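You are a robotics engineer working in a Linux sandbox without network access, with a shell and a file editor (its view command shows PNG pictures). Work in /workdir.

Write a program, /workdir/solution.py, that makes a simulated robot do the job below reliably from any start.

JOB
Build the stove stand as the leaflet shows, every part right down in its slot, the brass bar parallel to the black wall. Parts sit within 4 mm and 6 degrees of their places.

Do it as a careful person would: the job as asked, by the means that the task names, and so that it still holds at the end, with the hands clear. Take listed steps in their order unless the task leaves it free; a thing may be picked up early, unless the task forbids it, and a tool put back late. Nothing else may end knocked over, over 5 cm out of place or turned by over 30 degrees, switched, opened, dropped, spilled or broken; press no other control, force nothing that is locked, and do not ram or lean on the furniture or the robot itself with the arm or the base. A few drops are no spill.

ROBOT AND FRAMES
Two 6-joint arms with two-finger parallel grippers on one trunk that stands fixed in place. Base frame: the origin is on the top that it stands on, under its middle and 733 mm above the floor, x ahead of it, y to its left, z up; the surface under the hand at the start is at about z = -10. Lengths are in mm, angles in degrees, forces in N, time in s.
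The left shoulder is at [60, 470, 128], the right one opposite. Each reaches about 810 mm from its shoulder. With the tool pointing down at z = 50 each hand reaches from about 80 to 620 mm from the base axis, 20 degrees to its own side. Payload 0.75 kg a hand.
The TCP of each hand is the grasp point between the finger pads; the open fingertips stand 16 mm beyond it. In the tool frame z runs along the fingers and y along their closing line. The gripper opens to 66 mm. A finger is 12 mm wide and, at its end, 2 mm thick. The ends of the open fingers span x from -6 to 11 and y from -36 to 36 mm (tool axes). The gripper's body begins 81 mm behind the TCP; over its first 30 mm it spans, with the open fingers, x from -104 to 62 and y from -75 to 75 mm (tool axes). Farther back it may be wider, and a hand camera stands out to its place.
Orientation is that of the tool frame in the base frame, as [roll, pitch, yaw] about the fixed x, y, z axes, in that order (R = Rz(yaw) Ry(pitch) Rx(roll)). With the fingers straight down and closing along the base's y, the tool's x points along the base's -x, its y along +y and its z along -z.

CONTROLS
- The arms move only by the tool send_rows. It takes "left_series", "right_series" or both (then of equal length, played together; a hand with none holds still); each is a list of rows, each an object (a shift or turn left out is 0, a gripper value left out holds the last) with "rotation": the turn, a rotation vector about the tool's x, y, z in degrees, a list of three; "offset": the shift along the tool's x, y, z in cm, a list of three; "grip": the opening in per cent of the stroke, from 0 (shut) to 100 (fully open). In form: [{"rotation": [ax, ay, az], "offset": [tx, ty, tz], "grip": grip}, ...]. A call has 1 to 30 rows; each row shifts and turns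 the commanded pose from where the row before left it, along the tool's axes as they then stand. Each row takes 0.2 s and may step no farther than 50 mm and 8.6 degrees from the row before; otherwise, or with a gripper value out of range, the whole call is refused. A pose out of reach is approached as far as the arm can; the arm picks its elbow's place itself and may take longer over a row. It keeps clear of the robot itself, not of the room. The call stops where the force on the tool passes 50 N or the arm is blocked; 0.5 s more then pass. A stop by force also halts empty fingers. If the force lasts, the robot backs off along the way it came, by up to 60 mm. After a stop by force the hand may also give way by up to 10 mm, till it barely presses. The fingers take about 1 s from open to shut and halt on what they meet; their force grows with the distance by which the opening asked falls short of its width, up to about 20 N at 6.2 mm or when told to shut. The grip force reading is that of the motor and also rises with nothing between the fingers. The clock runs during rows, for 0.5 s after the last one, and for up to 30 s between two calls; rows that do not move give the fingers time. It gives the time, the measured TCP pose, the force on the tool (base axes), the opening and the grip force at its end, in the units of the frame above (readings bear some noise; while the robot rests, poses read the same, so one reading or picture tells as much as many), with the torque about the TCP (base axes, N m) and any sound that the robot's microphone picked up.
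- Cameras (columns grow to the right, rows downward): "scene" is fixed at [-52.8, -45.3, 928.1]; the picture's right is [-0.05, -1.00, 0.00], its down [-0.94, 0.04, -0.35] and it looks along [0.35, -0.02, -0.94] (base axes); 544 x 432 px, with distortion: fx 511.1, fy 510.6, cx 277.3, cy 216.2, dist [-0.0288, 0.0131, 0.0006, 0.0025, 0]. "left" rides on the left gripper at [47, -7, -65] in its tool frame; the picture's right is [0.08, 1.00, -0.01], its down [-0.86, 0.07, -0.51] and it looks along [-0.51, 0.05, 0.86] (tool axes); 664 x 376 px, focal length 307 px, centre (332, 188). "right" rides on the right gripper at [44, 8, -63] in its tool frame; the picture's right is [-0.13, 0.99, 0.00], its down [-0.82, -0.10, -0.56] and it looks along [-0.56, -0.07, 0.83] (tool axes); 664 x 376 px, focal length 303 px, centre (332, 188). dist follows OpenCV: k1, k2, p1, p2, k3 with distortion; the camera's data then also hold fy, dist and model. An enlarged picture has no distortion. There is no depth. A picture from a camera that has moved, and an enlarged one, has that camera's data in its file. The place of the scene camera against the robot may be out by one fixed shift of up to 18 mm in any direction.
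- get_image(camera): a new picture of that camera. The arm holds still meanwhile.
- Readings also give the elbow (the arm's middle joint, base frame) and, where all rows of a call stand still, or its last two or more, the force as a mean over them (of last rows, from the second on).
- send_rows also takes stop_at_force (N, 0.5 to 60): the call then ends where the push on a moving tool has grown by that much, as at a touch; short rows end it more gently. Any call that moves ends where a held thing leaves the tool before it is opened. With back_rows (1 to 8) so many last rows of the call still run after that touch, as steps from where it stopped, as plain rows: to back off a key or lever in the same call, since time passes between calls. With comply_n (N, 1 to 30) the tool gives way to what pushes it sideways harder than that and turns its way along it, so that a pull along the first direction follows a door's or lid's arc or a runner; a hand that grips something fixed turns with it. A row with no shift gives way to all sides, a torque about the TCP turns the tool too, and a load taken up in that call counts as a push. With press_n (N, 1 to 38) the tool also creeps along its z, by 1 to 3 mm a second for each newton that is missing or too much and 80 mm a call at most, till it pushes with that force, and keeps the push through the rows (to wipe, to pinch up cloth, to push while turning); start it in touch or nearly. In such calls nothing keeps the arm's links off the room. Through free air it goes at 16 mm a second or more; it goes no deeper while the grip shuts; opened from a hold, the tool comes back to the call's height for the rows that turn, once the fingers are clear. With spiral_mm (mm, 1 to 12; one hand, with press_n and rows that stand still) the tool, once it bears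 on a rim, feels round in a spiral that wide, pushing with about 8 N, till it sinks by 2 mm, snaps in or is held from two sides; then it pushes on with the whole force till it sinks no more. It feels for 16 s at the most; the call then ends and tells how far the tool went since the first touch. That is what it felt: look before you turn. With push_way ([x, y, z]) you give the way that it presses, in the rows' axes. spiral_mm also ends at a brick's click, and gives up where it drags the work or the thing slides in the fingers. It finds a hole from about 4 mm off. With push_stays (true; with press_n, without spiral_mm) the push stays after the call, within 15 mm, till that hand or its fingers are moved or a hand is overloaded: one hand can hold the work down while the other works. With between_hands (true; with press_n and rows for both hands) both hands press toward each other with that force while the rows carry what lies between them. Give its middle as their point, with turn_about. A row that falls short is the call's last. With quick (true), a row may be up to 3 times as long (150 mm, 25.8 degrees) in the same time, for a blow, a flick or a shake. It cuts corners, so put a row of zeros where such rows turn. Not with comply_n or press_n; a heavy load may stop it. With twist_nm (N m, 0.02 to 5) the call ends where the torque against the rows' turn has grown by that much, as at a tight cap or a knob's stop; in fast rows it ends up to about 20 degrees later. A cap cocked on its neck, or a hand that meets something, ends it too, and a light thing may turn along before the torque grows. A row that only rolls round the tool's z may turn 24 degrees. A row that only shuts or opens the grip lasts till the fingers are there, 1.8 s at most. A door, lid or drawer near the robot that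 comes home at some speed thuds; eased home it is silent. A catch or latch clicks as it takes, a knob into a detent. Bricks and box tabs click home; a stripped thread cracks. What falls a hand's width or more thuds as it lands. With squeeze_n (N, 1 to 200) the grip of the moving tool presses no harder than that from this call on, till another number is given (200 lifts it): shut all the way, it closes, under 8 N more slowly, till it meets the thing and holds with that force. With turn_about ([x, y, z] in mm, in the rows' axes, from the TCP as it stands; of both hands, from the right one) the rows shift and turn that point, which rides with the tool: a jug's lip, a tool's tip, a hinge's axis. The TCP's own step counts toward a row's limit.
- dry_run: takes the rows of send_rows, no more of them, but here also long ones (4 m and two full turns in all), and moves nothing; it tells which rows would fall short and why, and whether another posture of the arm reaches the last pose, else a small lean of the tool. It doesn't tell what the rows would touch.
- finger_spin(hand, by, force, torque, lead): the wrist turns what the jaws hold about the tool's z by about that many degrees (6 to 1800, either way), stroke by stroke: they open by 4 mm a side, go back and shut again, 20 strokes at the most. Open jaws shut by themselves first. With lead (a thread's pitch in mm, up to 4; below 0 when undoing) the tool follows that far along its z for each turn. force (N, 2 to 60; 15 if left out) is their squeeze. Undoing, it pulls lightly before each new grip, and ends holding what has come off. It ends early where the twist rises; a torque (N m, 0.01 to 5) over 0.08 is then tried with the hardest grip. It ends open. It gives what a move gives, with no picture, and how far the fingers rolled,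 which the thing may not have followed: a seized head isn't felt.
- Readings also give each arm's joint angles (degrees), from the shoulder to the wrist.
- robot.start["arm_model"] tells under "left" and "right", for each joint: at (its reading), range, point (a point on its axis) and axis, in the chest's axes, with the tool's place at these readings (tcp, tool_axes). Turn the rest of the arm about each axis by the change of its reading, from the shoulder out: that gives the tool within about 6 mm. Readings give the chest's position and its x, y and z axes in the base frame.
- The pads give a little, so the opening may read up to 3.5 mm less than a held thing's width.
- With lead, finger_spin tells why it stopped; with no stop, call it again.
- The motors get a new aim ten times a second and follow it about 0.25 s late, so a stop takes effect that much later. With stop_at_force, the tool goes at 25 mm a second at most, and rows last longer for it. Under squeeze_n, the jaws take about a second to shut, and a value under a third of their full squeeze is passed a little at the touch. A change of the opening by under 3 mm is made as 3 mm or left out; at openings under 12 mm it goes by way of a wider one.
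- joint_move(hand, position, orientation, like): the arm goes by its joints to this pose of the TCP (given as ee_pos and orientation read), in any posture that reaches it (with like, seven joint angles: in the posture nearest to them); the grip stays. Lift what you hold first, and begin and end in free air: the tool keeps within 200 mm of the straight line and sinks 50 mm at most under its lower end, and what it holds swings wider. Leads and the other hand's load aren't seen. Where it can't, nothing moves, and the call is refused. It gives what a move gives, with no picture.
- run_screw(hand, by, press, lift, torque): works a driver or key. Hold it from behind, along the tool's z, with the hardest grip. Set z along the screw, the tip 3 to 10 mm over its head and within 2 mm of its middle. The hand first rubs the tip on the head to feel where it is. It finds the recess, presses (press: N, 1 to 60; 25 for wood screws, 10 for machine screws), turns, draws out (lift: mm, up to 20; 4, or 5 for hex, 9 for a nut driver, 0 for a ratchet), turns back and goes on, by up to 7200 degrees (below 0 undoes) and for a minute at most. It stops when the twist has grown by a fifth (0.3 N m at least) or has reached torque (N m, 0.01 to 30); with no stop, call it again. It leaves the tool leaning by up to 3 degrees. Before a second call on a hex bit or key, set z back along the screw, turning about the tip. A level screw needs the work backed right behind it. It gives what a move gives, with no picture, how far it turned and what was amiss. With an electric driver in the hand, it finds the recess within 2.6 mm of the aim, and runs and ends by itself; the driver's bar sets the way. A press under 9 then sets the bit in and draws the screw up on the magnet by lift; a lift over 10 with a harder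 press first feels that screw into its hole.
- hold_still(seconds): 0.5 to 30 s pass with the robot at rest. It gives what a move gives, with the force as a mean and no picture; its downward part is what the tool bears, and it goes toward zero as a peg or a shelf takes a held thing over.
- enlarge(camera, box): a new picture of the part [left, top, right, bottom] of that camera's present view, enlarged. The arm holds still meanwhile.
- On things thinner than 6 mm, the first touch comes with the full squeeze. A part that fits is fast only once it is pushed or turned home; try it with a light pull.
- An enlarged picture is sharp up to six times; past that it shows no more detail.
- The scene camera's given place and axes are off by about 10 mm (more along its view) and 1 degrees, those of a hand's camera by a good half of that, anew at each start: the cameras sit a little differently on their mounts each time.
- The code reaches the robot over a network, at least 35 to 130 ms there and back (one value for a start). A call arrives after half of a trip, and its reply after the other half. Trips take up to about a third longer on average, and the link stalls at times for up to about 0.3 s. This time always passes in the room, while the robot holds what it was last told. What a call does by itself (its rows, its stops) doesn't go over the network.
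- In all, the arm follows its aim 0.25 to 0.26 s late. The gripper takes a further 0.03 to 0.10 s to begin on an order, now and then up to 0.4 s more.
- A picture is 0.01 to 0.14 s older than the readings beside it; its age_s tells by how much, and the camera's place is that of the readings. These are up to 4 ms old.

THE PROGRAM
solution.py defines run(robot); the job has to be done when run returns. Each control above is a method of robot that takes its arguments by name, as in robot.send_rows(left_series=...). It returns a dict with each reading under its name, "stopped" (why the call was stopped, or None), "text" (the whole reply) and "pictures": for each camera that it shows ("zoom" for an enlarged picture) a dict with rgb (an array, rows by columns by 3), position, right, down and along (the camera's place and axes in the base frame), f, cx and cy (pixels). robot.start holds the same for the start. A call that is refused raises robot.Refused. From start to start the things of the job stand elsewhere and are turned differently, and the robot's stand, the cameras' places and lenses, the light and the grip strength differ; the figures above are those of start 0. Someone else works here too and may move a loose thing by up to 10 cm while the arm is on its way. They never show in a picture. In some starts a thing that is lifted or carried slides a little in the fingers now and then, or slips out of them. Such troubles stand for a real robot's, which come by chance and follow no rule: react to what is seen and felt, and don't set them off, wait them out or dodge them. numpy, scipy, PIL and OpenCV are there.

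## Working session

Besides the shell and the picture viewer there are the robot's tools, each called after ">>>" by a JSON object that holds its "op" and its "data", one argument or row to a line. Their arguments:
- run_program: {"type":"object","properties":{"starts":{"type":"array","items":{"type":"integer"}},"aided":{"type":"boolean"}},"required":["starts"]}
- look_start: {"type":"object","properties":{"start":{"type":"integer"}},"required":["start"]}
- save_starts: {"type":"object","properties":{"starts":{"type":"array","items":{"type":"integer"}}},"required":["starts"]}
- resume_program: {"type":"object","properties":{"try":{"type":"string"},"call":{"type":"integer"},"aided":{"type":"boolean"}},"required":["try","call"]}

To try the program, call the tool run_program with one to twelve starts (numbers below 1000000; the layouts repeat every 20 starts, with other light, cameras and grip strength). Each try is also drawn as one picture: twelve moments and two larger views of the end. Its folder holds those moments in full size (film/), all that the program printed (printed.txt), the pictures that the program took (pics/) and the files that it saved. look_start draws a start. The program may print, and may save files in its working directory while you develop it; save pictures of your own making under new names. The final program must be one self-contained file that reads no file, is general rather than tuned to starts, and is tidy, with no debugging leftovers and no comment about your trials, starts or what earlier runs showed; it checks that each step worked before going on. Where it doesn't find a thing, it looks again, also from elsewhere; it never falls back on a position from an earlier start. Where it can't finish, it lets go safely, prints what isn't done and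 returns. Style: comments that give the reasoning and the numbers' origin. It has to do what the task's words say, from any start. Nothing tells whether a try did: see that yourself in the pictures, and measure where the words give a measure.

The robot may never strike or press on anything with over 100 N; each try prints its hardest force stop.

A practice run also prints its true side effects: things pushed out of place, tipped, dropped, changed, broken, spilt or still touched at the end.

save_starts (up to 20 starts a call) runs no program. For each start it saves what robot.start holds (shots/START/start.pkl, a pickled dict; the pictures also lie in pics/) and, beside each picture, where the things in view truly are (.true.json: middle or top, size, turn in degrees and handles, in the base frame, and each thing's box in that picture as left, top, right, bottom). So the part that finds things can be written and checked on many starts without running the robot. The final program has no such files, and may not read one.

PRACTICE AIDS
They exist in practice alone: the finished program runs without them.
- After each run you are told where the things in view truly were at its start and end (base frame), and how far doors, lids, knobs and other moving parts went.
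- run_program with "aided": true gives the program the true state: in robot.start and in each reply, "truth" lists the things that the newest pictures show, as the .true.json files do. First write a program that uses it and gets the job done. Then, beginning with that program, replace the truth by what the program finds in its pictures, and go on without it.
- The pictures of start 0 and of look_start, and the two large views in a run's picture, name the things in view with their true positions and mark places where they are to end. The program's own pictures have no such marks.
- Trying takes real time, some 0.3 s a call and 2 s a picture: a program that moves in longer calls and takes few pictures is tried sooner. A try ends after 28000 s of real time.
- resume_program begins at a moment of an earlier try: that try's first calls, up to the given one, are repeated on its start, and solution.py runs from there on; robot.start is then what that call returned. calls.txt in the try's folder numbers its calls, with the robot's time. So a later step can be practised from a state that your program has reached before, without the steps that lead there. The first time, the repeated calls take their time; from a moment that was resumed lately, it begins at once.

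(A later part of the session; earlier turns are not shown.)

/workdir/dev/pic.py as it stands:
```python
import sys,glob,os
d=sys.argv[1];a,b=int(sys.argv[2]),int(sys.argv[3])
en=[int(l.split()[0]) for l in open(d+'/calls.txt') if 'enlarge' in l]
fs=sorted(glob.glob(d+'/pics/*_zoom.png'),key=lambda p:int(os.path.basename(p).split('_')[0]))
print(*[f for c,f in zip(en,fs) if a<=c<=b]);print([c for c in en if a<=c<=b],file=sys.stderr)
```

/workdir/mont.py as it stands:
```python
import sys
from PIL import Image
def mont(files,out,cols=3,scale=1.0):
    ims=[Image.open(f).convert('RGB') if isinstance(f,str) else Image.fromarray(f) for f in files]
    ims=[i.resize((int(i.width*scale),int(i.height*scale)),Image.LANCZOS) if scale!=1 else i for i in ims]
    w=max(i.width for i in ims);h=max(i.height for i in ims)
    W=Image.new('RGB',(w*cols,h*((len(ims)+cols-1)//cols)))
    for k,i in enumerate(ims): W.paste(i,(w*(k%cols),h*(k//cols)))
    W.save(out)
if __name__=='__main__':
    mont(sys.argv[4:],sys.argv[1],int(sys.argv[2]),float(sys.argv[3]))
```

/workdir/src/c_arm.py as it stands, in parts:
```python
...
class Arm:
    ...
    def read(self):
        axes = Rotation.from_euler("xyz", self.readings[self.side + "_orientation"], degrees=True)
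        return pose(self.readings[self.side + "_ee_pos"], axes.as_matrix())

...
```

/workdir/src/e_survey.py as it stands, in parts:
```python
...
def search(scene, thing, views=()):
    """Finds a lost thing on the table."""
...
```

>>> {"op": "run_program", "data": {
  "starts": [141,142,143,144,145,146,147,151,153,155,156,157]
}}

```text
start 141: the program ran to its end; ended at 859 s after 510 calls; force stops 0; side effects: none; picture: runs/037_start141/film.png
truly, at the start (base frame, mm): cast foot middle [421.0, -88.0, 5.0], turned -92.0 degrees; priming dish middle [223.0, 110.0, 0.0], turned 136.0 degrees; purple burner middle [201.0, 9.0, 12.0], turned 35.0 degrees; grooved post middle [403.0, 249.0, 51.0], turned 97.0 degrees; grooved post middle [410.0, 192.0, 51.0], turned -80.0 degrees; grooved post middle [416.0, 135.0, 51.0], turned -80.0 degrees; grooved post middle [423.0, 78.0, 51.0], turned 97.0 degrees; vented wall middle [257.0, -464.0, 38.0], turned 163.0 degrees; vented wall middle [270.0, -423.0, 38.0], turned 163.0 degrees; vented wall middle [283.0, -381.0, 38.0], turned 163.0 degrees; port wall middle [295.0, -342.0, 38.0], turned 163.0 degrees; brass cross bar middle [321.0, -257.0, 18.0], turned 163.0 degrees; steel cross bar middle [309.0, -298.0, 18.0], turned -17.0 degrees; post holder middle [413.0, 164.0, 4.0], turned -83.0 degrees; plate holder middle [289.0, -360.0, 3.0], turned -107.0 degrees; leaflet middle [693.0, 9.0, 134.0], turned -104.0 degrees
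truly, at the end (base frame, mm): cast foot middle [284.0, -25.0, 5.0], turned -66.0 degrees; priming dish middle [285.0, -25.0, 21.0], turned -115.0 degrees; purple burner middle [286.0, -24.0, 35.0], turned 59.0 degrees; grooved post middle [362.0, -56.0, 50.0], turned 24.0 degrees; grooved post middle [253.0, -103.0, 50.0], turned -67.0 degrees; grooved post middle [314.0, 54.0, 50.0], turned -66.0 degrees; grooved post middle [206.0, 6.0, 50.0], turned 114.0 degrees; vented wall middle [339.0, -2.0, 59.0], turned 113.0 degrees; vented wall middle [261.0, 30.0, 59.0], turned 24.0 degrees; vented wall middle [309.0, -80.0, 59.0], turned -156.0 degrees; port wall middle [230.0, -49.0, 59.0], turned -66.0 degrees; brass cross bar middle [286.0, -25.0, 98.0], turned -66.0 degrees; steel cross bar middle [286.0, -26.0, 98.0], turned 24.0 degrees; plate holder middle [289.0, -363.0, 3.0], turned -107.0 degrees; post holder middle [409.0, 168.0, 4.0], turned -83.0 degrees
The stand is built.

start 142: the program ran to its end; ended at 785 s after 468 calls; force stops 0; side effects: none; picture: runs/037_start142/film.png
truly, at the start (base frame, mm): cast foot middle [270.0, 16.0, 8.0], turned 4.0 degrees; priming dish middle [509.0, 213.0, 4.0], turned -126.0 degrees; purple burner middle [225.0, 239.0, 15.0], turned 58.0 degrees; grooved post middle [392.0, 328.0, 50.0], turned -11.0 degrees; grooved post middle [376.0, 280.0, 50.0], turned 72.0 degrees; grooved post middle [360.0, 231.0, 50.0], turned 72.0 degrees; grooved post middle [345.0, 182.0, 50.0], turned 72.0 degrees; vented wall middle [267.0, -334.0, 38.0], turned -167.0 degrees; vented wall middle [258.0, -296.0, 38.0], turned -167.0 degrees; vented wall middle [249.0, -259.0, 38.0], turned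 -167.0 degrees; port wall middle [241.0, -222.0, 38.0], turned -167.0 degrees; brass cross bar middle [223.0, -145.0, 20.0], turned -167.0 degrees; steel cross bar middle [231.0, -183.0, 20.0], turned -167.0 degrees; post holder middle [368.0, 255.0, 7.0], turned -108.0 degrees; plate holder middle [245.0, -240.0, 6.0], turned -77.0 degrees; leaflet middle [575.0, -69.0, 128.0], turned -103.0 degrees
truly, at the end (base frame, mm): cast foot middle [260.0, 0.0, 8.0], turned 12.0 degrees; priming dish middle [260.0, 0.0, 23.0], turned -143.0 degrees; purple burner middle [260.0, 0.0, 35.0], turned 100.0 degrees; grooved post middle [323.0, -40.0, 49.0], turned 102.0 degrees; grooved post middle [219.0, -63.0, 49.0], turned 11.0 degrees; grooved post middle [301.0, 64.0, 49.0], turned 12.0 degrees; grooved post middle [197.0, 41.0, 49.0], turned 11.0 degrees; vented wall middle [248.0, 52.0, 57.0], turned 12.0 degrees; vented wall middle [313.0, 11.0, 57.0], turned 102.0 degrees; vented wall middle [270.0, -52.0, 57.0], turned -167.0 degrees; port wall middle [207.0, -11.0, 57.0], turned -78.0 degrees; brass cross bar middle [258.0, 0.0, 91.0], turned -78.0 degrees; steel cross bar middle [258.0, 0.0, 91.0], turned -168.0 degrees; post holder middle [363.0, 257.0, 7.0], turned -107.0 degrees; plate holder middle [245.0, -243.0, 6.0], turned -77.0 degrees
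The stand is built.

start 143: the program ran to its end; ended at 787 s after 478 calls; force stops 0; side effects: none; picture: runs/037_start143/film.png
truly, at the start (base frame, mm): cast foot middle [225.0, 63.0, 10.0], turned 76.0 degrees; priming dish middle [286.0, 240.0, 6.0], turned -148.0 degrees; purple burner middle [365.0, -65.0, 16.0], turned 161.0 degrees; grooved post middle [442.0, 282.0, 51.0], turned 58.0 degrees; grooved post middle [420.0, 236.0, 51.0], turned 149.0 degrees; grooved post middle [399.0, 190.0, 51.0], turned 65.0 degrees; grooved post middle [377.0, 144.0, 51.0], turned 161.0 degrees; vented wall middle [228.0, -330.0, 39.0], turned 166.0 degrees; vented wall middle [238.0, -292.0, 39.0], turned 166.0 degrees; vented wall middle [247.0, -255.0, 39.0], turned 166.0 degrees; port wall middle [257.0, -218.0, 39.0], turned 166.0 degrees; brass cross bar middle [276.0, -143.0, 21.0], turned 166.0 degrees; steel cross bar middle [267.0, -180.0, 21.0], turned 166.0 degrees; plate holder middle [252.0, -236.0, 8.0], turned -104.0 degrees; post holder middle [409.0, 213.0, 9.0], turned -115.0 degrees; leaflet middle [648.0, 28.0, 136.0], turned -112.0 degrees
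truly, at the end (base frame, mm): cast foot middle [189.0, 7.0, 10.0], turned 94.0 degrees; priming dish middle [189.0, 8.0, 24.0], turned -116.0 degrees; purple burner middle [189.0, 9.0, 36.0], turned -43.0 degrees; grooved post middle [140.0, -49.0, 50.0], turned 4.0 degrees; grooved post middle [245.0, -42.0, 50.0], turned 4.0 degrees; grooved post middle [238.0, 63.0, 50.0], turned 4.0 degrees; grooved post middle [133.0, 56.0, 50.0], turned 93.0 degrees; vented wall middle [184.0, 59.0, 58.0], turned -176.0 degrees; vented wall middle [242.0, 12.0, 58.0], turned -86.0 degrees; vented wall middle [192.0, -46.0, 58.0], turned -176.0 degrees; port wall middle [136.0, 3.0, 58.0], turned -86.0 degrees; brass cross bar middle [188.0, 8.0, 92.0], turned -86.0 degrees; steel cross bar middle [188.0, 8.0, 92.0], turned -175.0 degrees; plate holder middle [250.0, -243.0, 8.0], turned -105.0 degrees; post holder middle [406.0, 214.0, 9.0], turned -115.0 degrees
The stand is built.

start 144: the program ran to its end; ended at 755 s after 443 calls; force stops 0; side effects: none; picture: runs/037_start144/film.png
truly, at the start (base frame, mm): cast foot middle [233.0, 3.0, 3.0], turned -176.0 degrees; priming dish middle [430.0, 11.0, -1.0], turned -2.0 degrees; purple burner middle [227.0, 182.0, 8.0], turned -29.0 degrees; grooved post middle [328.0, 344.0, 41.0], turned 101.0 degrees; grooved post middle [337.0, 298.0, 41.0], turned 101.0 degrees; grooved post middle [346.0, 252.0, 41.0], turned -169.0 degrees; grooved post middle [354.0, 206.0, 41.0], turned 101.0 degrees; vented wall middle [246.0, -305.0, 30.0], turned 148.0 degrees; vented wall middle [264.0, -274.0, 30.0], turned 148.0 degrees; vented wall middle [283.0, -244.0, 30.0], turned -31.0 degrees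; port wall middle [301.0, -215.0, 30.0], turned 148.0 degrees; brass cross bar middle [340.0, -153.0, 13.0], turned 148.0 degrees; steel cross bar middle [321.0, -183.0, 13.0], turned 148.0 degrees; plate holder middle [293.0, -229.0, 1.0], turned -122.0 degrees; leaflet middle [579.0, -78.0, 124.0], turned -100.0 degrees; post holder middle [341.0, 275.0, 2.0], turned -79.0 degrees
truly, at the end (base frame, mm): cast foot middle [233.0, 3.0, 3.0], turned -176.0 degrees; priming dish middle [233.0, 2.0, 16.0], turned 89.0 degrees; purple burner middle [233.0, 1.0, 27.0], turned -25.0 degrees; grooved post middle [285.0, -43.0, 40.0], turned 4.0 degrees; grooved post middle [181.0, 49.0, 40.0], turned 4.0 degrees; grooved post middle [279.0, 55.0, 40.0], turned -176.0 degrees; grooved post middle [188.0, -49.0, 40.0], turned 94.0 degrees; vented wall middle [230.0, 52.0, 47.0], turned 4.0 degrees; vented wall middle [282.0, 7.0, 47.0], turned -86.0 degrees; vented wall middle [235.0, -46.0, 47.0], turned 4.0 degrees; port wall middle [184.0, -1.0, 47.0], turned -86.0 degrees; brass cross bar middle [232.0, 3.0, 79.0], turned -87.0 degrees; steel cross bar middle [231.0, 3.0, 79.0], turned -175.0 degrees; post holder middle [341.0, 276.0, 2.0], turned -79.0 degrees; plate holder middle [289.0, -233.0, 1.0], turned -122.0 degrees
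The stand is built.

start 145: the program ran to its end; ended at 885 s after 518 calls; force stops 0; side effects: none; picture: runs/037_start145/film.png
truly, at the start (base frame, mm): cast foot middle [185.0, 61.0, 8.0], turned -69.0 degrees; priming dish middle [164.0, 254.0, 4.0], turned 169.0 degrees; purple burner middle [355.0, 39.0, 13.0], turned -81.0 degrees; grooved post middle [377.0, 327.0, 47.0], turned 77.0 degrees; grooved post middle [366.0, 280.0, 47.0], turned 77.0 degrees; grooved post middle [355.0, 233.0, 47.0], turned 77.0 degrees; grooved post middle [344.0, 186.0, 47.0], turned 161.0 degrees; vented wall middle [267.0, -311.0, 36.0], turned 166.0 degrees; vented wall middle [276.0, -276.0, 36.0], turned 166.0 degrees; vented wall middle [285.0, -240.0, 36.0], turned 166.0 degrees; port wall middle [294.0, -205.0, 36.0], turned 166.0 degrees; brass cross bar middle [312.0, -134.0, 18.0], turned 166.0 degrees; steel cross bar middle [303.0, -169.0, 18.0], turned 166.0 degrees; post holder middle [360.0, 257.0, 7.0], turned -103.0 degrees; plate holder middle [289.0, -222.0, 6.0], turned -104.0 degrees; leaflet middle [586.0, 136.0, 125.0], turned -93.0 degrees
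truly, at the end (base frame, mm): cast foot middle [176.0, 29.0, 8.0], turned -67.0 degrees; priming dish middle [177.0, 30.0, 21.0], turned 168.0 degrees; purple burner middle [176.0, 30.0, 33.0], turned -89.0 degrees; grooved post middle [149.0, -37.0, 46.0], turned 112.0 degrees; grooved post middle [242.0, 2.0, 46.0], turned 23.0 degrees; grooved post middle [110.0, 56.0, 46.0], turned 23.0 degrees; grooved post middle [203.0, 95.0, 46.0], turned 112.0 degrees; vented wall middle [157.0, 76.0, 53.0], turned -157.0 degrees; vented wall middle [222.0, 48.0, 53.0], turned 113.0 degrees; vented wall middle [196.0, -17.0, 53.0], turned -157.0 degrees; port wall middle [130.0, 9.0, 53.0], turned -67.0 degrees; brass cross bar middle [178.0, 28.0, 86.0], turned -67.0 degrees; steel cross bar middle [178.0, 29.0, 86.0], turned -158.0 degrees; post holder middle [357.0, 259.0, 7.0], turned -103.0 degrees; plate holder middle [288.0, -226.0, 6.0], turned -104.0 degrees
The stand is built.

start 146: the program ran to its end; ended at 752 s after 441 calls; force stops 0; side effects: none; picture: runs/037_start146/film.png
truly, at the start (base frame, mm): cast foot middle [276.0, 18.0, 5.0], turned 22.0 degrees; priming dish middle [388.0, 102.0, 1.0], turned 10.0 degrees; purple burner middle [150.0, 275.0, 11.0], turned -116.0 degrees; grooved post middle [348.0, 326.0, 46.0], turned 104.0 degrees; grooved post middle [360.0, 277.0, 46.0], turned 104.0 degrees; grooved post middle [373.0, 228.0, 46.0], turned 104.0 degrees; grooved post middle [385.0, 178.0, 46.0], turned -161.0 degrees; vented wall middle [414.0, -363.0, 34.0], turned -143.0 degrees; vented wall middle [391.0, -331.0, 34.0], turned -143.0 degrees; vented wall middle [368.0, -300.0, 34.0], turned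 -143.0 degrees; port wall middle [345.0, -269.0, 34.0], turned -143.0 degrees; brass cross bar middle [299.0, -207.0, 16.0], turned -143.0 degrees; steel cross bar middle [322.0, -238.0, 16.0], turned -143.0 degrees; plate holder middle [356.0, -285.0, 3.0], turned -53.0 degrees; post holder middle [366.0, 252.0, 4.0], turned -76.0 degrees; leaflet middle [699.0, -8.0, 140.0], turned -77.0 degrees
truly, at the end (base frame, mm): cast foot middle [276.0, 18.0, 5.0], turned 22.0 degrees; priming dish middle [276.0, 18.0, 19.0], turned 66.0 degrees; purple burner middle [275.0, 18.0, 31.0], turned -123.0 degrees; grooved post middle [304.0, 86.0, 45.0], turned 23.0 degrees; grooved post middle [206.0, 46.0, 45.0], turned 113.0 degrees; grooved post middle [247.0, -52.0, 45.0], turned 112.0 degrees; grooved post middle [345.0, -11.0, 45.0], turned -157.0 degrees; vented wall middle [295.0, -32.0, 53.0], turned -158.0 degrees; vented wall middle [256.0, 66.0, 53.0], turned 22.0 degrees; vented wall middle [325.0, 37.0, 53.0], turned 113.0 degrees; port wall middle [227.0, -3.0, 53.0], turned -68.0 degrees; brass cross bar middle [276.0, 17.0, 87.0], turned -68.0 degrees; steel cross bar middle [276.0, 18.0, 87.0], turned -157.0 degrees; plate holder middle [354.0, -287.0, 3.0], turned -53.0 degrees; post holder middle [363.0, 254.0, 4.0], turned -76.0 degrees
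The stand is built.

start 147: the program ran to its end; ended at 776 s after 457 calls; force stops 0; side effects: none; picture: runs/037_start147/film.png
truly, at the start (base frame, mm): cast foot middle [193.0, -54.0, 11.0], turned -167.0 degrees; priming dish middle [317.0, 187.0, 6.0], turned -123.0 degrees; purple burner middle [576.0, 395.0, 17.0], turned -70.0 degrees; grooved post middle [452.0, 181.0, 54.0], turned 104.0 degrees; grooved post middle [470.0, 130.0, 54.0], turned 110.0 degrees; grooved post middle [489.0, 80.0, 54.0], turned -63.0 degrees; grooved post middle [508.0, 29.0, 54.0], turned 110.0 degrees; vented wall middle [425.0, -332.0, 42.0], turned 5.0 degrees; vented wall middle [421.0, -291.0, 42.0], turned -174.0 degrees; vented wall middle [417.0, -250.0, 42.0], turned -174.0 degrees; port wall middle [413.0, -209.0, 42.0], turned -174.0 degrees; brass cross bar middle [405.0, -128.0, 22.0], turned -174.0 degrees; steel cross bar middle [409.0, -168.0, 22.0], turned 6.0 degrees; post holder middle [480.0, 105.0, 9.0], turned -70.0 degrees; plate holder middle [415.0, -230.0, 8.0], turned -84.0 degrees; leaflet middle [673.0, -62.0, 131.0], turned -100.0 degrees
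truly, at the end (base frame, mm): cast foot middle [193.0, -55.0, 11.0], turned -167.0 degrees; priming dish middle [193.0, -56.0, 26.0], turned -172.0 degrees; purple burner middle [194.0, -55.0, 39.0], turned -151.0 degrees; grooved post middle [261.0, -97.0, 53.0], turned 103.0 degrees; grooved post middle [152.0, -123.0, 53.0], turned 104.0 degrees; grooved post middle [235.0, 12.0, 53.0], turned -167.0 degrees; grooved post middle [126.0, -14.0, 53.0], turned 13.0 degrees; vented wall middle [181.0, -1.0, 61.0], turned 14.0 degrees; vented wall middle [247.0, -43.0, 61.0], turned -77.0 degrees; vented wall middle [207.0, -111.0, 61.0], turned -167.0 degrees; port wall middle [138.0, -69.0, 61.0], turned -77.0 degrees; brass cross bar middle [195.0, -56.0, 98.0], turned -76.0 degrees; steel cross bar middle [195.0, -55.0, 98.0], turned 14.0 degrees; plate holder middle [415.0, -235.0, 8.0], turned -85.0 degrees
The stand is built.

start 151: the program ran to its end; ended at 882 s after 502 calls; force stops 0; side effects: none; picture: runs/037_start151/film.png
truly, at the start (base frame, mm): cast foot middle [439.0, -70.0, 3.0], turned -114.0 degrees; priming dish middle [205.0, 181.0, -1.0], turned -153.0 degrees; purple burner middle [465.0, 371.0, 9.0], turned 177.0 degrees; grooved post middle [569.0, 194.0, 44.0], turned 152.0 degrees; grooved post middle [543.0, 151.0, 44.0], turned -31.0 degrees; grooved post middle [517.0, 108.0, 44.0], turned 59.0 degrees; grooved post middle [491.0, 66.0, 44.0], turned -28.0 degrees; vented wall middle [399.0, -416.0, 32.0], turned -175.0 degrees; vented wall middle [395.0, -378.0, 32.0], turned -176.0 degrees; vented wall middle [392.0, -340.0, 32.0], turned -175.0 degrees; port wall middle [389.0, -304.0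, 32.0], turned -175.0 degrees; brass cross bar middle [383.0, -226.0, 14.0], turned -175.0 degrees; steel cross bar middle [386.0, -264.0, 14.0], turned -175.0 degrees; plate holder middle [391.0, -321.0, 1.0], turned -85.0 degrees; post holder middle [530.0, 130.0, 2.0], turned -121.0 degrees; leaflet middle [725.0, -10.0, 118.0], turned -94.0 degrees
truly, at the end (base frame, mm): cast foot middle [301.0, -21.0, 3.0], turned -160.0 degrees; priming dish middle [300.0, -22.0, 17.0], turned -34.0 degrees; purple burner middle [299.0, -23.0, 29.0], turned -73.0 degrees; grooved post middle [367.0, -53.0, 43.0], turned 110.0 degrees; grooved post middle [270.0, -89.0, 43.0], turned -70.0 degrees; grooved post middle [332.0, 45.0, 43.0], turned 20.0 degrees; grooved post middle [234.0, 9.0, 43.0], turned -160.0 degrees; vented wall middle [350.0, -5.0, 50.0], turned 110.0 degrees; vented wall middle [283.0, 27.0, 50.0], turned 20.0 degrees; vented wall middle [318.0, -71.0, 50.0], turned -160.0 degrees; port wall middle [252.0, -41.0, 50.0], turned -70.0 degrees; brass cross bar middle [301.0, -23.0, 84.0], turned -70.0 degrees; steel cross bar middle [301.0, -23.0, 84.0], turned -160.0 degrees; plate holder middle [391.0, -327.0, 1.0], turned -85.0 degrees
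The stand is built.

start 153: the program ran to its end; ended at 720 s after 393 calls; force stops 0; side effects: ss wall0 is still touched; picture: runs/037_start153/film.png
truly, at the start (base frame, mm): cast foot middle [408.0, -60.0, 5.0], turned -93.0 degrees; priming dish middle [224.0, -74.0, 1.0], turned -83.0 degrees; purple burner middle [271.0, 376.0, 10.0], turned -78.0 degrees; grooved post middle [254.0, 275.0, 43.0], turned 179.0 degrees; grooved post middle [255.0, 228.0, 43.0], turned 91.0 degrees; grooved post middle [255.0, 181.0, 43.0], turned -95.0 degrees; grooved post middle [256.0, 134.0, 43.0], turned 177.0 degrees; vented wall middle [405.0, -414.0, 32.0], turned 169.0 degrees; vented wall middle [412.0, -379.0, 32.0], turned 169.0 degrees; vented wall middle [419.0, -344.0, 32.0], turned 169.0 degrees; port wall middle [426.0, -309.0, 32.0], turned 169.0 degrees; brass cross bar middle [440.0, -239.0, 15.0], turned 169.0 degrees; steel cross bar middle [433.0, -274.0, 15.0], turned 169.0 degrees; plate holder middle [423.0, -326.0, 3.0], turned -101.0 degrees; post holder middle [255.0, 204.0, 4.0], turned -89.0 degrees; leaflet middle [617.0, 11.0, 120.0], turned -92.0 degrees
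truly, at the end (base frame, mm): cast foot middle [338.0, -6.0, 5.0], turned -79.0 degrees; priming dish middle [338.0, -6.0, 18.0], turned -99.0 degrees; purple burner middle [339.0, -6.0, 29.0], turned 54.0 degrees; grooved post middle [281.0, 33.0, 42.0], turned 101.0 degrees; grooved post middle [299.0, -63.0, 42.0], turned -79.0 degrees; grooved post middle [376.0, 51.0, 42.0], turned -79.0 degrees; grooved post middle [394.0, -44.0, 42.0], turned 11.0 degrees; vented wall middle [328.0, -466.0, 294.0], turned -179.0 degrees; vented wall middle [412.0, -379.0, 32.0], turned 169.0 degrees; vented wall middle [419.0, -344.0, 32.0], turned 169.0 degrees; port wall middle [426.0, -309.0, 32.0], turned 169.0 degrees; brass cross bar middle [440.0, -239.0, 15.0], turned 169.0 degrees; steel cross bar middle [433.0, -274.0, 15.0], turned 169.0 degrees; plate holder middle [422.0, -327.0, 3.0], turned -101.0 degrees; post holder middle [254.0, 207.0, 4.0], turned -90.0 degrees
Not done: no arm can bring the red wall to its place.
Parts still to be fitted: red wall, red wall, red wall, black wall, brass bar, steel bar

start 155: the program ran to its end; ended at 808 s after 477 calls; force stops 0; side effects: none; picture: runs/037_start155/film.png
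truly, at the start (base frame, mm): cast foot middle [270.0, 73.0, 12.0], turned 98.0 degrees; priming dish middle [503.0, -15.0, 8.0], turned -6.0 degrees; purple burner middle [205.0, 347.0, 18.0], turned -174.0 degrees; grooved post middle [476.0, 346.0, 52.0], turned -172.0 degrees; grooved post middle [485.0, 297.0, 52.0], turned 100.0 degrees; grooved post middle [493.0, 249.0, 52.0], turned 100.0 degrees; grooved post middle [502.0, 200.0, 52.0], turned 100.0 degrees; vented wall middle [548.0, -392.0, 40.0], turned -151.0 degrees; vented wall middle [530.0, -359.0, 40.0], turned -151.0 degrees; vented wall middle [512.0, -327.0, 40.0], turned -151.0 degrees; port wall middle [494.0, -294.0, 40.0], turned -151.0 degrees; brass cross bar middle [457.0, -228.0, 23.0], turned -151.0 degrees; steel cross bar middle [475.0, -261.0, 23.0], turned -151.0 degrees; post holder middle [489.0, 273.0, 11.0], turned -80.0 degrees; plate holder middle [503.0, -310.0, 10.0], turned -61.0 degrees; leaflet middle [706.0, 85.0, 129.0], turned -101.0 degrees
truly, at the end (base frame, mm): cast foot middle [239.0, 8.0, 12.0], turned 109.0 degrees; priming dish middle [240.0, 9.0, 26.0], turned 34.0 degrees; purple burner middle [240.0, 10.0, 37.0], turned 176.0 degrees; grooved post middle [304.0, -24.0, 51.0], turned 108.0 degrees; grooved post middle [207.0, -57.0, 51.0], turned 19.0 degrees; grooved post middle [272.0, 73.0, 51.0], turned 20.0 degrees; grooved post middle [174.0, 40.0, 51.0], turned 18.0 degrees; vented wall middle [256.0, -41.0, 58.0], turned -161.0 degrees; vented wall middle [289.0, 24.0, 58.0], turned 109.0 degrees; vented wall middle [223.0, 56.0, 58.0], turned 19.0 degrees; port wall middle [190.0, -9.0, 58.0], turned -71.0 degrees; brass cross bar middle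 [239.0, 7.0, 92.0], turned -71.0 degrees; steel cross bar middle [240.0, 7.0, 92.0], turned -161.0 degrees; plate holder middle [504.0, -313.0, 10.0], turned -61.0 degrees; post holder middle [487.0, 274.0, 11.0], turned -80.0 degrees
The stand is built.

start 156: the program ran to its end; ended at 857 s after 501 calls; force stops 0; side effects: none; picture: runs/037_start156/film.png
truly, at the start (base frame, mm): cast foot middle [360.0, -19.0, 11.0], turned 80.0 degrees; priming dish middle [365.0, 411.0, 6.0], turned -5.0 degrees; purple burner middle [197.0, 299.0, 17.0], turned -39.0 degrees; grooved post middle [418.0, 293.0, 56.0], turned 82.0 degrees; grooved post middle [409.0, 238.0, 56.0], turned -98.0 degrees; grooved post middle [400.0, 182.0, 56.0], turned -4.0 degrees; grooved post middle [391.0, 126.0, 56.0], turned -15.0 degrees; vented wall middle [198.0, -359.0, 43.0], turned 152.0 degrees; vented wall middle [217.0, -321.0, 43.0], turned 152.0 degrees; vented wall middle [237.0, -283.0, 43.0], turned 152.0 degrees; port wall middle [257.0, -245.0, 43.0], turned 152.0 degrees; brass cross bar middle [297.0, -169.0, 23.0], turned 152.0 degrees; steel cross bar middle [277.0, -207.0, 23.0], turned 152.0 degrees; post holder middle [404.0, 210.0, 10.0], turned -99.0 degrees; plate holder middle [247.0, -264.0, 8.0], turned -118.0 degrees; leaflet middle [687.0, -159.0, 135.0], turned -101.0 degrees
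truly, at the end (base frame, mm): cast foot middle [297.0, -12.0, 11.0], turned 101.0 degrees; priming dish middle [297.0, -11.0, 26.0], turned 43.0 degrees; purple burner middle [298.0, -10.0, 40.0], turned -172.0 degrees; grooved post middle [366.0, -58.0, 55.0], turned -169.0 degrees; grooved post middle [251.0, -81.0, 55.0], turned -169.0 degrees; grooved post middle [228.0, 34.0, 55.0], turned -78.0 degrees; grooved post middle [343.0, 57.0, 55.0], turned -79.0 degrees; vented wall middle [285.0, 45.0, 64.0], turned 11.0 degrees; vented wall middle [353.0, -1.0, 64.0], turned 101.0 degrees; vented wall middle [309.0, -70.0, 64.0], turned -169.0 degrees; port wall middle [240.0, -24.0, 64.0], turned -79.0 degrees; brass cross bar middle [297.0, -13.0, 102.0], turned 102.0 degrees; steel cross bar middle [297.0, -13.0, 102.0], turned -169.0 degrees; plate holder middle [240.0, -277.0, 8.0], turned -118.0 degrees; post holder middle [404.0, 210.0, 10.0], turned -99.0 degrees
The stand is built.

start 157: the program ran to its end; ended at 862 s after 498 calls; force stops 0; side effects: none; picture: runs/037_start157/film.png
truly, at the start (base frame, mm): cast foot middle [370.0, 126.0, 6.0], turned -167.0 degrees; priming dish middle [231.0, 152.0, 2.0], turned 112.0 degrees; purple burner middle [183.0, 319.0, 12.0], turned 11.0 degrees; grooved post middle [273.0, 416.0, 45.0], turned 93.0 degrees; grooved post middle [280.0, 368.0, 45.0], turned 104.0 degrees; grooved post middle [286.0, 320.0, 45.0], turned 98.0 degrees; grooved post middle [293.0, 272.0, 45.0], turned 98.0 degrees; vented wall middle [323.0, -254.0, 34.0], turned -168.0 degrees; vented wall middle [315.0, -217.0, 34.0], turned -168.0 degrees; vented wall middle [307.0, -181.0,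 34.0], turned -168.0 degrees; port wall middle [300.0, -147.0, 34.0], turned -168.0 degrees; brass cross bar middle [284.0, -73.0, 16.0], turned -168.0 degrees; steel cross bar middle [292.0, -109.0, 16.0], turned -168.0 degrees; plate holder middle [303.0, -163.0, 4.0], turned -78.0 degrees; post holder middle [283.0, 344.0, 5.0], turned -82.0 degrees; leaflet middle [606.0, 26.0, 135.0], turned -78.0 degrees
truly, at the end (base frame, mm): cast foot middle [256.0, 38.0, 6.0], turned -158.0 degrees; priming dish middle [256.0, 38.0, 19.0], turned 134.0 degrees; purple burner middle [257.0, 38.0, 31.0], turned 125.0 degrees; grooved post middle [321.0, 10.0, 44.0], turned 22.0 degrees; grooved post middle [228.0, -28.0, 44.0], turned 22.0 degrees; grooved post middle [190.0, 66.0, 44.0], turned 21.0 degrees; grooved post middle [284.0, 104.0, 44.0], turned 112.0 degrees; vented wall middle [236.0, 84.0, 51.0], turned 22.0 degrees; vented wall middle [303.0, 56.0, 51.0], turned 112.0 degrees; vented wall middle [274.0, -10.0, 51.0], turned -158.0 degrees; port wall middle [209.0, 18.0, 51.0], turned -68.0 degrees; brass cross bar middle [255.0, 37.0, 84.0], turned -68.0 degrees; steel cross bar middle [255.0, 36.0, 84.0], turned 22.0 degrees; post holder middle [281.0, 346.0, 5.0], turned -82.0 degrees; plate holder middle [303.0, -166.0, 4.0], turned -78.0 degrees
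The stand is built.
```

```bash
cd /workdir && cp -r src old/src037; n=$(grep -n "CHECKPOINT 6" runs/037_start153/log.txt | cut -d: -f1); sed -n "$n,\$p" runs/037_start153/log.txt | cut -c1-170 | head -90; grep -h "TROUBLE\|ENTRY.*False" runs/037_*/log.txt | cut -c1-120
```

```text
[327] CHECKPOINT 6 599.0
[327] seated? red wall [ -4.92 427.95 -14.2 ] [  0.12  -0.15 -21.86]
[327] PLAN red wall right 0.74 16.0
[328] route right 0 19.17 30
[329] watch 1.88 -inf
[329] route left 0 22 30
[329] route left 0 22 30
[332]     plate holder [ 0.09 -0.77  0.21  0.26 -0.38 -0.07] sup 0.92 222
[333]     red wall [ 0.27  0.36  0.2   0.37 -0.08 -0.06] sup 0.87 188
[337] at [-1.36 -0.87  0.12  0.22 -0.36 -0.4 ]
[338] shut [-1.15 -0.81  0.19  0.14 -0.37 -0.11] 1.1 2.33
[339] route right 150 22 30
[341] watch 1.88 1.88
[342]     foot [ 0.87  0.42 -0.01 -0.21 -0.21 -0.1 ] sup 0.82 306
[343]     foot [ 1.36 -2.24  2.08 -0.16 -0.08 -0.02] sup 0.87 434
[343]     red wall [-0.61  0.81 -7.8   0.53 -0.78 -0.62] sup 0.71 221
[343]     red wall [-0.41  0.67  0.21  0.67 -0.48 -0.02] sup 0.74 222
[343]     red wall [-0.46  0.56  8.21  0.69 -0.5  -0.09] sup 0.76 237
[343]     red wall [-0.63  0.57  0.6   0.69 -0.28 -0.26] sup 0.57 217
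[343]     red wall [-1.32  0.    0.02  0.3   0.48 -0.26] sup 0.39 135
[343] grip wall [ 2.02  0.08 -0.23 -0.65 -0.12 -0.16] [0.71, 0.74, 0.76, 0.57, 0.39]
[345]     foot [-0.12  0.34 -0.44 -0.4  -0.38  0.08] sup 0.86 289
[346]     foot [ 0.98 -2.    1.47 -0.21 -0.15 -0.4 ] sup 0.86 430
[346]     red wall [-0.08 -0.02 -7.04 -0.01 -0.09 -0.11] sup 0.67 208
[346]     red wall [-0.07 -0.12  0.95 -0.   -0.08 -0.11] sup 0.67 208
[346]     red wall [ 0.17  0.14  8.71 -0.03 -0.1  -0.28] sup 0.68 210
[346]     red wall [ 0.29  0.42  1.09  0.54 -0.2  -0.26] sup 0.48 144
[346]     red wall [-0.26 -0.44  4.29 -0.14  0.35 -0.17] sup 0.48 143
[346] grip wall [ 2.42 -0.13 -1.11 -0.03 -0.2   0.11] [0.67, 0.67, 0.68, 0.48, 0.48]
[346]     post [ 0.83  0.17  0.09  0.21 -0.63  0.23] sup 0.92 426
[346]     post [-0.12 -0.25  0.02  0.13  0.69 -0.04] sup 0.99 308
[346] tops post [array([-48.9 ,  -0.68,  -0.35]), array([48.99,  0.35, -0.24])]
[347]   align [-0.79 -1.31 -0.19] -4.43 2.14
[348]   align [-0.27  0.61  0.09] -1.75 1.22
[349]   align [ 0.35  1.12 -0.04] -1.85 1.8
[350]   align [ 0.52 -0.38 -0.24] -1.53 1.06
[351]   align [0.53 0.78 0.13] -3.12 1.28
[352]   align [-0.33  0.33  0.03] -3.43 0.68
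[352] aligned [ 0.26 -0.38  0.47  0.09 -0.6   0.03] [0. 0. 0.]
[353] ENTRY wall True [ 0.11 -0.47 -6.01  0.09 -0.5   0.27] [-0.1  2.6  2.1]
[354] down [  0.11  -0.33 -27.01  -0.    -0.5    0.3 ] 69.04 1.0 [0.3 0.3 1.9]
[355] down [  0.57   0.93 -48.39  -0.1   -0.4    0.24] 69.04 1.62 [1.9 2.9 1.9]
[356] down [ -1.    -0.59 -63.35  -0.3   -0.1    0.47] 69.04 7.33 [-0.1  0.   7.5]
[357] down [ -2.35  -2.11 -63.36  -0.68   0.51   0.41] 69.04 13.05 [-0.6  0.7 15.1]
[362]     foot [ 0.09 -0.27 -0.3  -0.33 -0.38 -0.04] sup 0.86 294
[363]     foot [-1.28 -0.69 -0.14  0.17  0.29 -0.14] sup 0.82 411
[363]     red wall [  0.72  -0.2  -11.98   0.06  -1.09  -0.73] sup 0.67 205
[363]     red wall [ 0.57 -0.74 -3.64 -0.82 -0.76 -0.54] sup 0.7 216
[363]     red wall [ 0.89  0.05  3.78  0.04 -1.1  -0.81] sup 0.67 204
[363]     red wall [ 0.84  0.03 11.75  0.17 -1.11 -0.88] sup 0.69 212
[363]     red wall [ 1.6  -0.13 -0.31 -0.01 -1.07 -0.15] sup 0.46 135
[363] grip wall [ 1.51 -0.08  2.34  0.64 -0.95  0.74] [0.67, 0.7, 0.67, 0.69, 0.46]
[363]     post [-0.09  0.29  0.98  0.41  0.33  0.54] sup 0.92 383
[363]     post [ 0.15 -0.12  0.08  0.39  0.54 -0.58] sup 0.98 288
[363] tops post [array([-48.58,  -0.27,   0.63]), array([49.7 ,  1.32, -0.17])]
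[364]   align [-0.52 -0.63 -0.05] -1.91 0.92
[365]   align [-0.33  0.3   0.04] -1.2 0.68
[365] aligned [ 0.25 -0.38  2.71 -0.43 -0.61  0.04] [-0.54 -0.79 -0.  ]
[366] ENTRY wall True [-4.88  1.22 -5.62 -0.52 -0.11  0.03] [2.2 4.4 4.5]
[367] down [ -8.31   1.07 -20.64  -0.89   0.49   0.15] 69.04 7.0 [ 3.8  5.2 13.2]
[368] down [-10.37  -1.84 -26.49  -1.94   1.51   0.17] 69.04 23.18 [ 0.6  1.4 21.5]
[371]     foot [-0.16  0.14 -0.25 -0.32 -0.1   0.1 ] sup 0.84 306
[372]     foot [-1.43 -0.31 -0.53  0.18  0.22 -0.36] sup 0.86 432
[372]     red wall [-1.6   0.19 -6.49  0.3   0.37  0.33] sup 0.26 81
[372]     red wall [ 0.93  0.34 -6.16  0.27 -1.33  0.45] sup 0.3 95
[372]     red wall [ 0.92  0.59  1.83  0.53 -1.41  0.22] sup 0.41 149
[372]     red wall [-1.85  0.32 -6.39  0.13 -0.18  0.19] sup 0.32 103
[372]     red wall [ 1.75 -0.26 -9.02 -0.34 -2.06 -0.46] sup 0.36 122
[372]     red wall [-45.42   2.79  -2.62  -0.84   6.61  -0.12] sup 0.45 178
[372]     red wall [-33.71   2.7  -13.27  -1.34  -8.14  -0.02] sup 0.45 179
[372]     red wall [ -4.86   0.12  -7.2    0.33 -25.01  -0.97] sup 0.48 179
[372]     red wall [ -3.96   2.74 -15.19   0.49 -29.6    0.24] sup 0.45 171
[372]     red wall [10.97 -0.13  0.54 -0.03 -8.97 -0.03] sup 0.77 267
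[372] grip wall [  7.09  -0.1    0.73   0.02 -39.92   0.04] [0.26, 0.3, 0.41, 0.32, 0.36]
[372] TROUBLE the red wall has swivelled in the fingers
[375] TROUBLE no arm can bring the red wall to its place
[378] TROUBLE no arm can bring the red wall to its place
[381] TROUBLE no arm can bring the red wall to its place
[384] TROUBLE no arm can bring the red wall to its place
[387] TROUBLE no arm can bring the red wall to its place
[390] route left 0 22 30
[391] route right 200 11.78 30
[158] TROUBLE the right arm didn't get through
[95] TROUBLE stopped in row 6 (left hand): the held thing left the tool
[126] TROUBLE stopped in row 1 (left hand): the held thing left the tool
[470] TROUBLE stopped in row 6 (right hand): the held thing left the tool
[359] TROUBLE stopped in row 7 (right hand): the held thing left the tool
[113] TROUBLE the dish isn't where it should be
[372] TROUBLE the red wall has swivelled in the fingers
[375] TROUBLE no arm can bring the red wall to its place
[378] TROUBLE no arm can bring the red wall to its place
[381] TROUBLE no arm can bring the red wall to its place
[384] TROUBLE no arm can bring the red wall to its place
[387] TROUBLE no arm can bring the red wall to its place
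[336] ENTRY wall False [-0.3   0.67 -2.13  0.17 -0.11 -0.01] [-0.3  0.5  1.9]
```

```bash
cd /workdir && d=runs/037_start153/ov; python3 mont.py /tmp/m1.png 2 1 $d/0346_red_wall0.jpg $d/0346_red_wall1.jpg $d/0363_red_wall0.jpg $d/0363_red_wall1.jpg $d/0372_red_wall0.jpg $d/0372_red_wall1.jpg; python3 dev/pic.py runs/037_start153 344 364
```

```text
runs/037_start153/pics/389_zoom.png runs/037_start153/pics/390_zoom.png runs/037_start153/pics/407_zoom.png runs/037_start153/pics/408_zoom.png[345, 346, 362, 363]
```

View /tmp/m1.png

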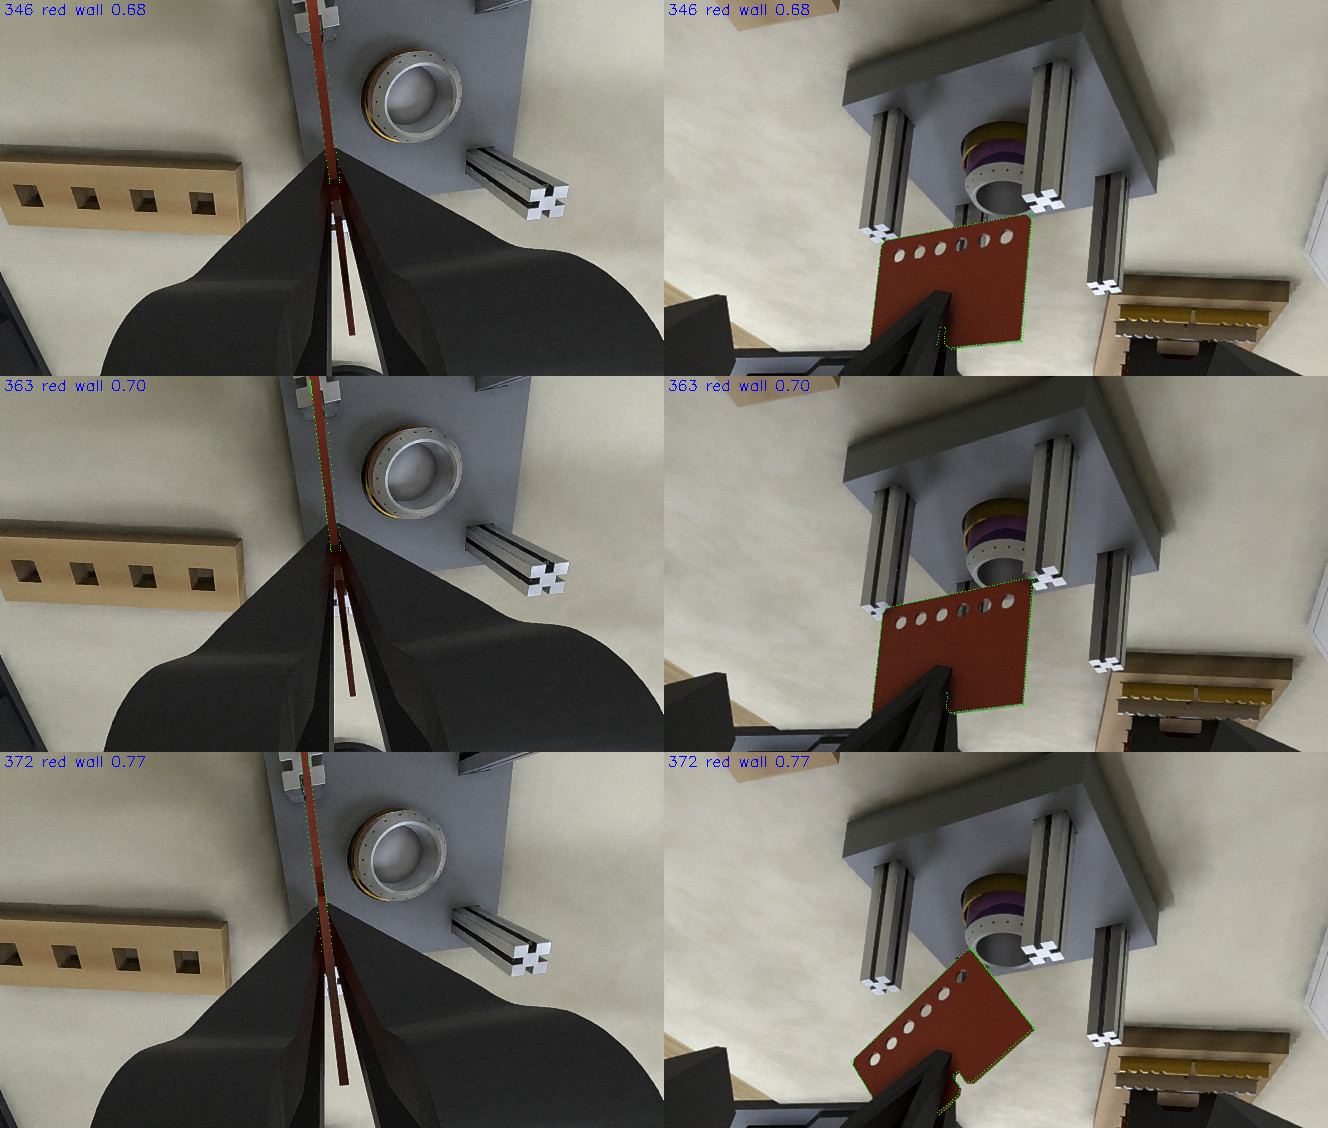

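```bash
cd /workdir && cat > dev/entries.py <<'E'
import re,glob,sys,numpy as np,collections
np.set_printoptions(precision=2,suppress=True,linewidth=200)
vec=lambda s:[np.array(m.split(),float) for m in re.findall(r' \[([-\d. ]+)\]',s)]
rows=collections.defaultdict(list)
for f in sorted(sum([glob.glob(f'runs/{n}_*/log.txt') for n in sys.argv[1:]],[])):
    L=[l for l in open(f).read().split('\n') if 'REPLY' not in l]
    for i,l in enumerate(L):
        if 'ENTRY' in l:
            kind,ok=l.split()[2:4];a=vec(L[i-1])[0];e,F=vec(l)
            j=i+1
            while ' down [' in L[j]: j+=1
            left=None
            if j>i+1:
                left=float(re.search(r'\] ([\d.]+) ',L[j-1][8:]).group(1))+vec(L[j-1])[0][2]
            if ok=='True': rows[kind].append((abs(e[0]-a[0]),abs(e[0]),left or 0))
            if kind=='wall' and (abs(e[0]-a[0])>1.6 or ok=='False' or left>3): print(f[5:-8],l[:7],ok,'al',a[:3],'e',e[:3],F,'left',left and round(left,1), vec(L[i+1])[0][:3] if j>i+1 else '')
            elif left and left>3: print('   ',kind,f[5:-8],l[:7],round(left,1))
for k,v in rows.items():
    v=np.array(v);print(k,len(v),*[np.percentile(v[:,c],[50,90,99,100]) for c in range(3)])
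E
python3 dev/entries.py 026 028 030 031 034 035 037
```

```text
026_start81 [474] E True al [-0.17 -0.36  4.96] e [ 0.53 -0.69 -7.63] [0.6 0.  1.1] left 5.0 [ -0.22  -0.79 -37.53]
    burner 030_start114 [125] E 4.5
    bar 031_start121 [556] E 3.2
031_start123 [376] E True al [ 0.2  -0.25  4.07] e [ 0.11 -0.91 -7.36] [0.6 0.2 2.2] left 6.4 [  0.36   0.25 -26.69]
034_start61 [390] E True al [-0.11  0.33  4.48] e [  1.3   -0.29 -13.64] [3.6 2.5 1.3] left 10.9 [  2.51   0.06 -38.68]
034_start69 [339] E True al [ 0.24 -0.31  3.06] e [ 0.66  0.14 -6.23] [0.5 1.3 1.3] left 5.0 [  0.33  -0.25 -28.65]
034_start72 [393] E True al [-0.72 -0.1   2.84] e [-0.52 -0.22 -5.53] [0.2 1.6 3.3] left 9.2 [ -0.7   -0.32 -27.2 ]
034_start78 [364] E True al [ 0.32 -0.27  3.14] e [ 0.57 -0.01 -6.66] [ 0.6 -0.8  2.4] left 4.5 [  0.71   0.03 -28.98]
035_start61 [405] E True al [ 0.03 -0.18  3.83] e [ 0.42 -0.15 -8.37] [0.7 1.  2.4] left 13.0 [ -0.23   1.04 -30.35]
035_start61 [417] E True al [ 0.63 -0.32  4.91] e [-2.78  0.22 -5.33] [2.  3.9 5.5] left 52.2 [ -7.5   -1.61 -27.06]
035_start66 [307] E True al [-0.1   0.49  3.79] e [-1.11  0.05 -6.7 ] [1.4 2.2 2.6] left 5.8 [ -1.39  -0.11 -28.58]
035_start68 [342] E True al [0.4  0.05 4.4 ] e [ 0.34 -0.81 -6.7 ] [0.  1.9 2.6] left 4.0 [  0.44  -0.88 -29.11]
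035_start68 [420] E True al [ 0.12 -0.08  3.52] e [ 0.31 -0.13 -6.4 ] [0.3 1.3 3. ] left 4.3 [  0.26  -0.95 -28.49]
035_start73 [364] E True al [-0.05  0.32  3.02] e [-3.75  1.74 -4.71] [3.1 5.6 6.2] left 0.7 [ -7.85   1.68 -18.36]
035_start77 [367] E True al [-0.62  0.15  2.36] e [  0.27   1.22 -13.37] [1.4 5.4 1.9] left 3.5 [  1.02   1.27 -35.87]
035_start77 [380] E True al [-0.13  0.32  5.19] e [  0.41   0.95 -12.83] [-0.6  3.8  1.9] left 5.0 [  0.85   1.19 -35.73]
035_start78 [340] E True al [ 0.19 -0.69  2.69] e [-0.18 -0.85 -7.7 ] [1.3 1.9 2.5] left 6.1 [  0.21  -0.9  -29.32]
035_start78 [355] E True al [0.06 0.04 2.6 ] e [-1.39  0.64 -9.07] [0.1 0.5 1.5] left 4.9 [ -0.11  -0.39 -27.88]
035_start79 [357] E True al [-0.09 -0.39  3.93] e [ 0.1   0.29 -7.48] [0.3 0.6 3. ] left 6.0 [ -0.22  -0.12 -29.34]
    post 037_start142 [202] E 6.9
037_start151 [352] E True al [-0.25  0.19  1.03] e [-0.64 -0.11 -6.19] [0.3 1.9 1.8] left 6.7 [ -0.32   0.61 -27.71]
037_start153 [353] E True al [ 0.26 -0.38  0.47] e [ 0.11 -0.47 -6.01] [-0.1  2.6  2.1] left 5.7 [  0.11  -0.33 -27.01]
037_start153 [366] E True al [ 0.25 -0.38  2.71] e [-4.88  1.22 -5.62] [2.2 4.4 4.5] left 42.6 [ -8.31   1.07 -20.64]
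037_start155 [336] E False al [ 0.32 -0.55  2.47] e [-0.3   0.67 -2.13] [-0.3  0.5  1.9] left None 
dish 77 [0.42 0.91 1.35 1.65] [0.51 1.04 1.34 1.6 ] [0.   0.   1.94 1.95]
burner 81 [0.39 0.95 1.62 1.86] [0.48 1.02 1.7  1.7 ] [0.34 0.95 2.3  4.46]
post 321 [0.3  0.73 1.54 2.51] [0.22 0.63 1.61 2.62] [0.41 1.3  1.89 6.91]
wall 328 [0.29 0.77 1.56 5.13] [0.4  0.98 1.82 4.88] [ 0.65  1.84 10.48 52.2 ]
bar 145 [0.27 0.65 1.46 1.54] [0.31 0.76 1.79 2.05] [0.37 1.19 2.49 3.23]
```

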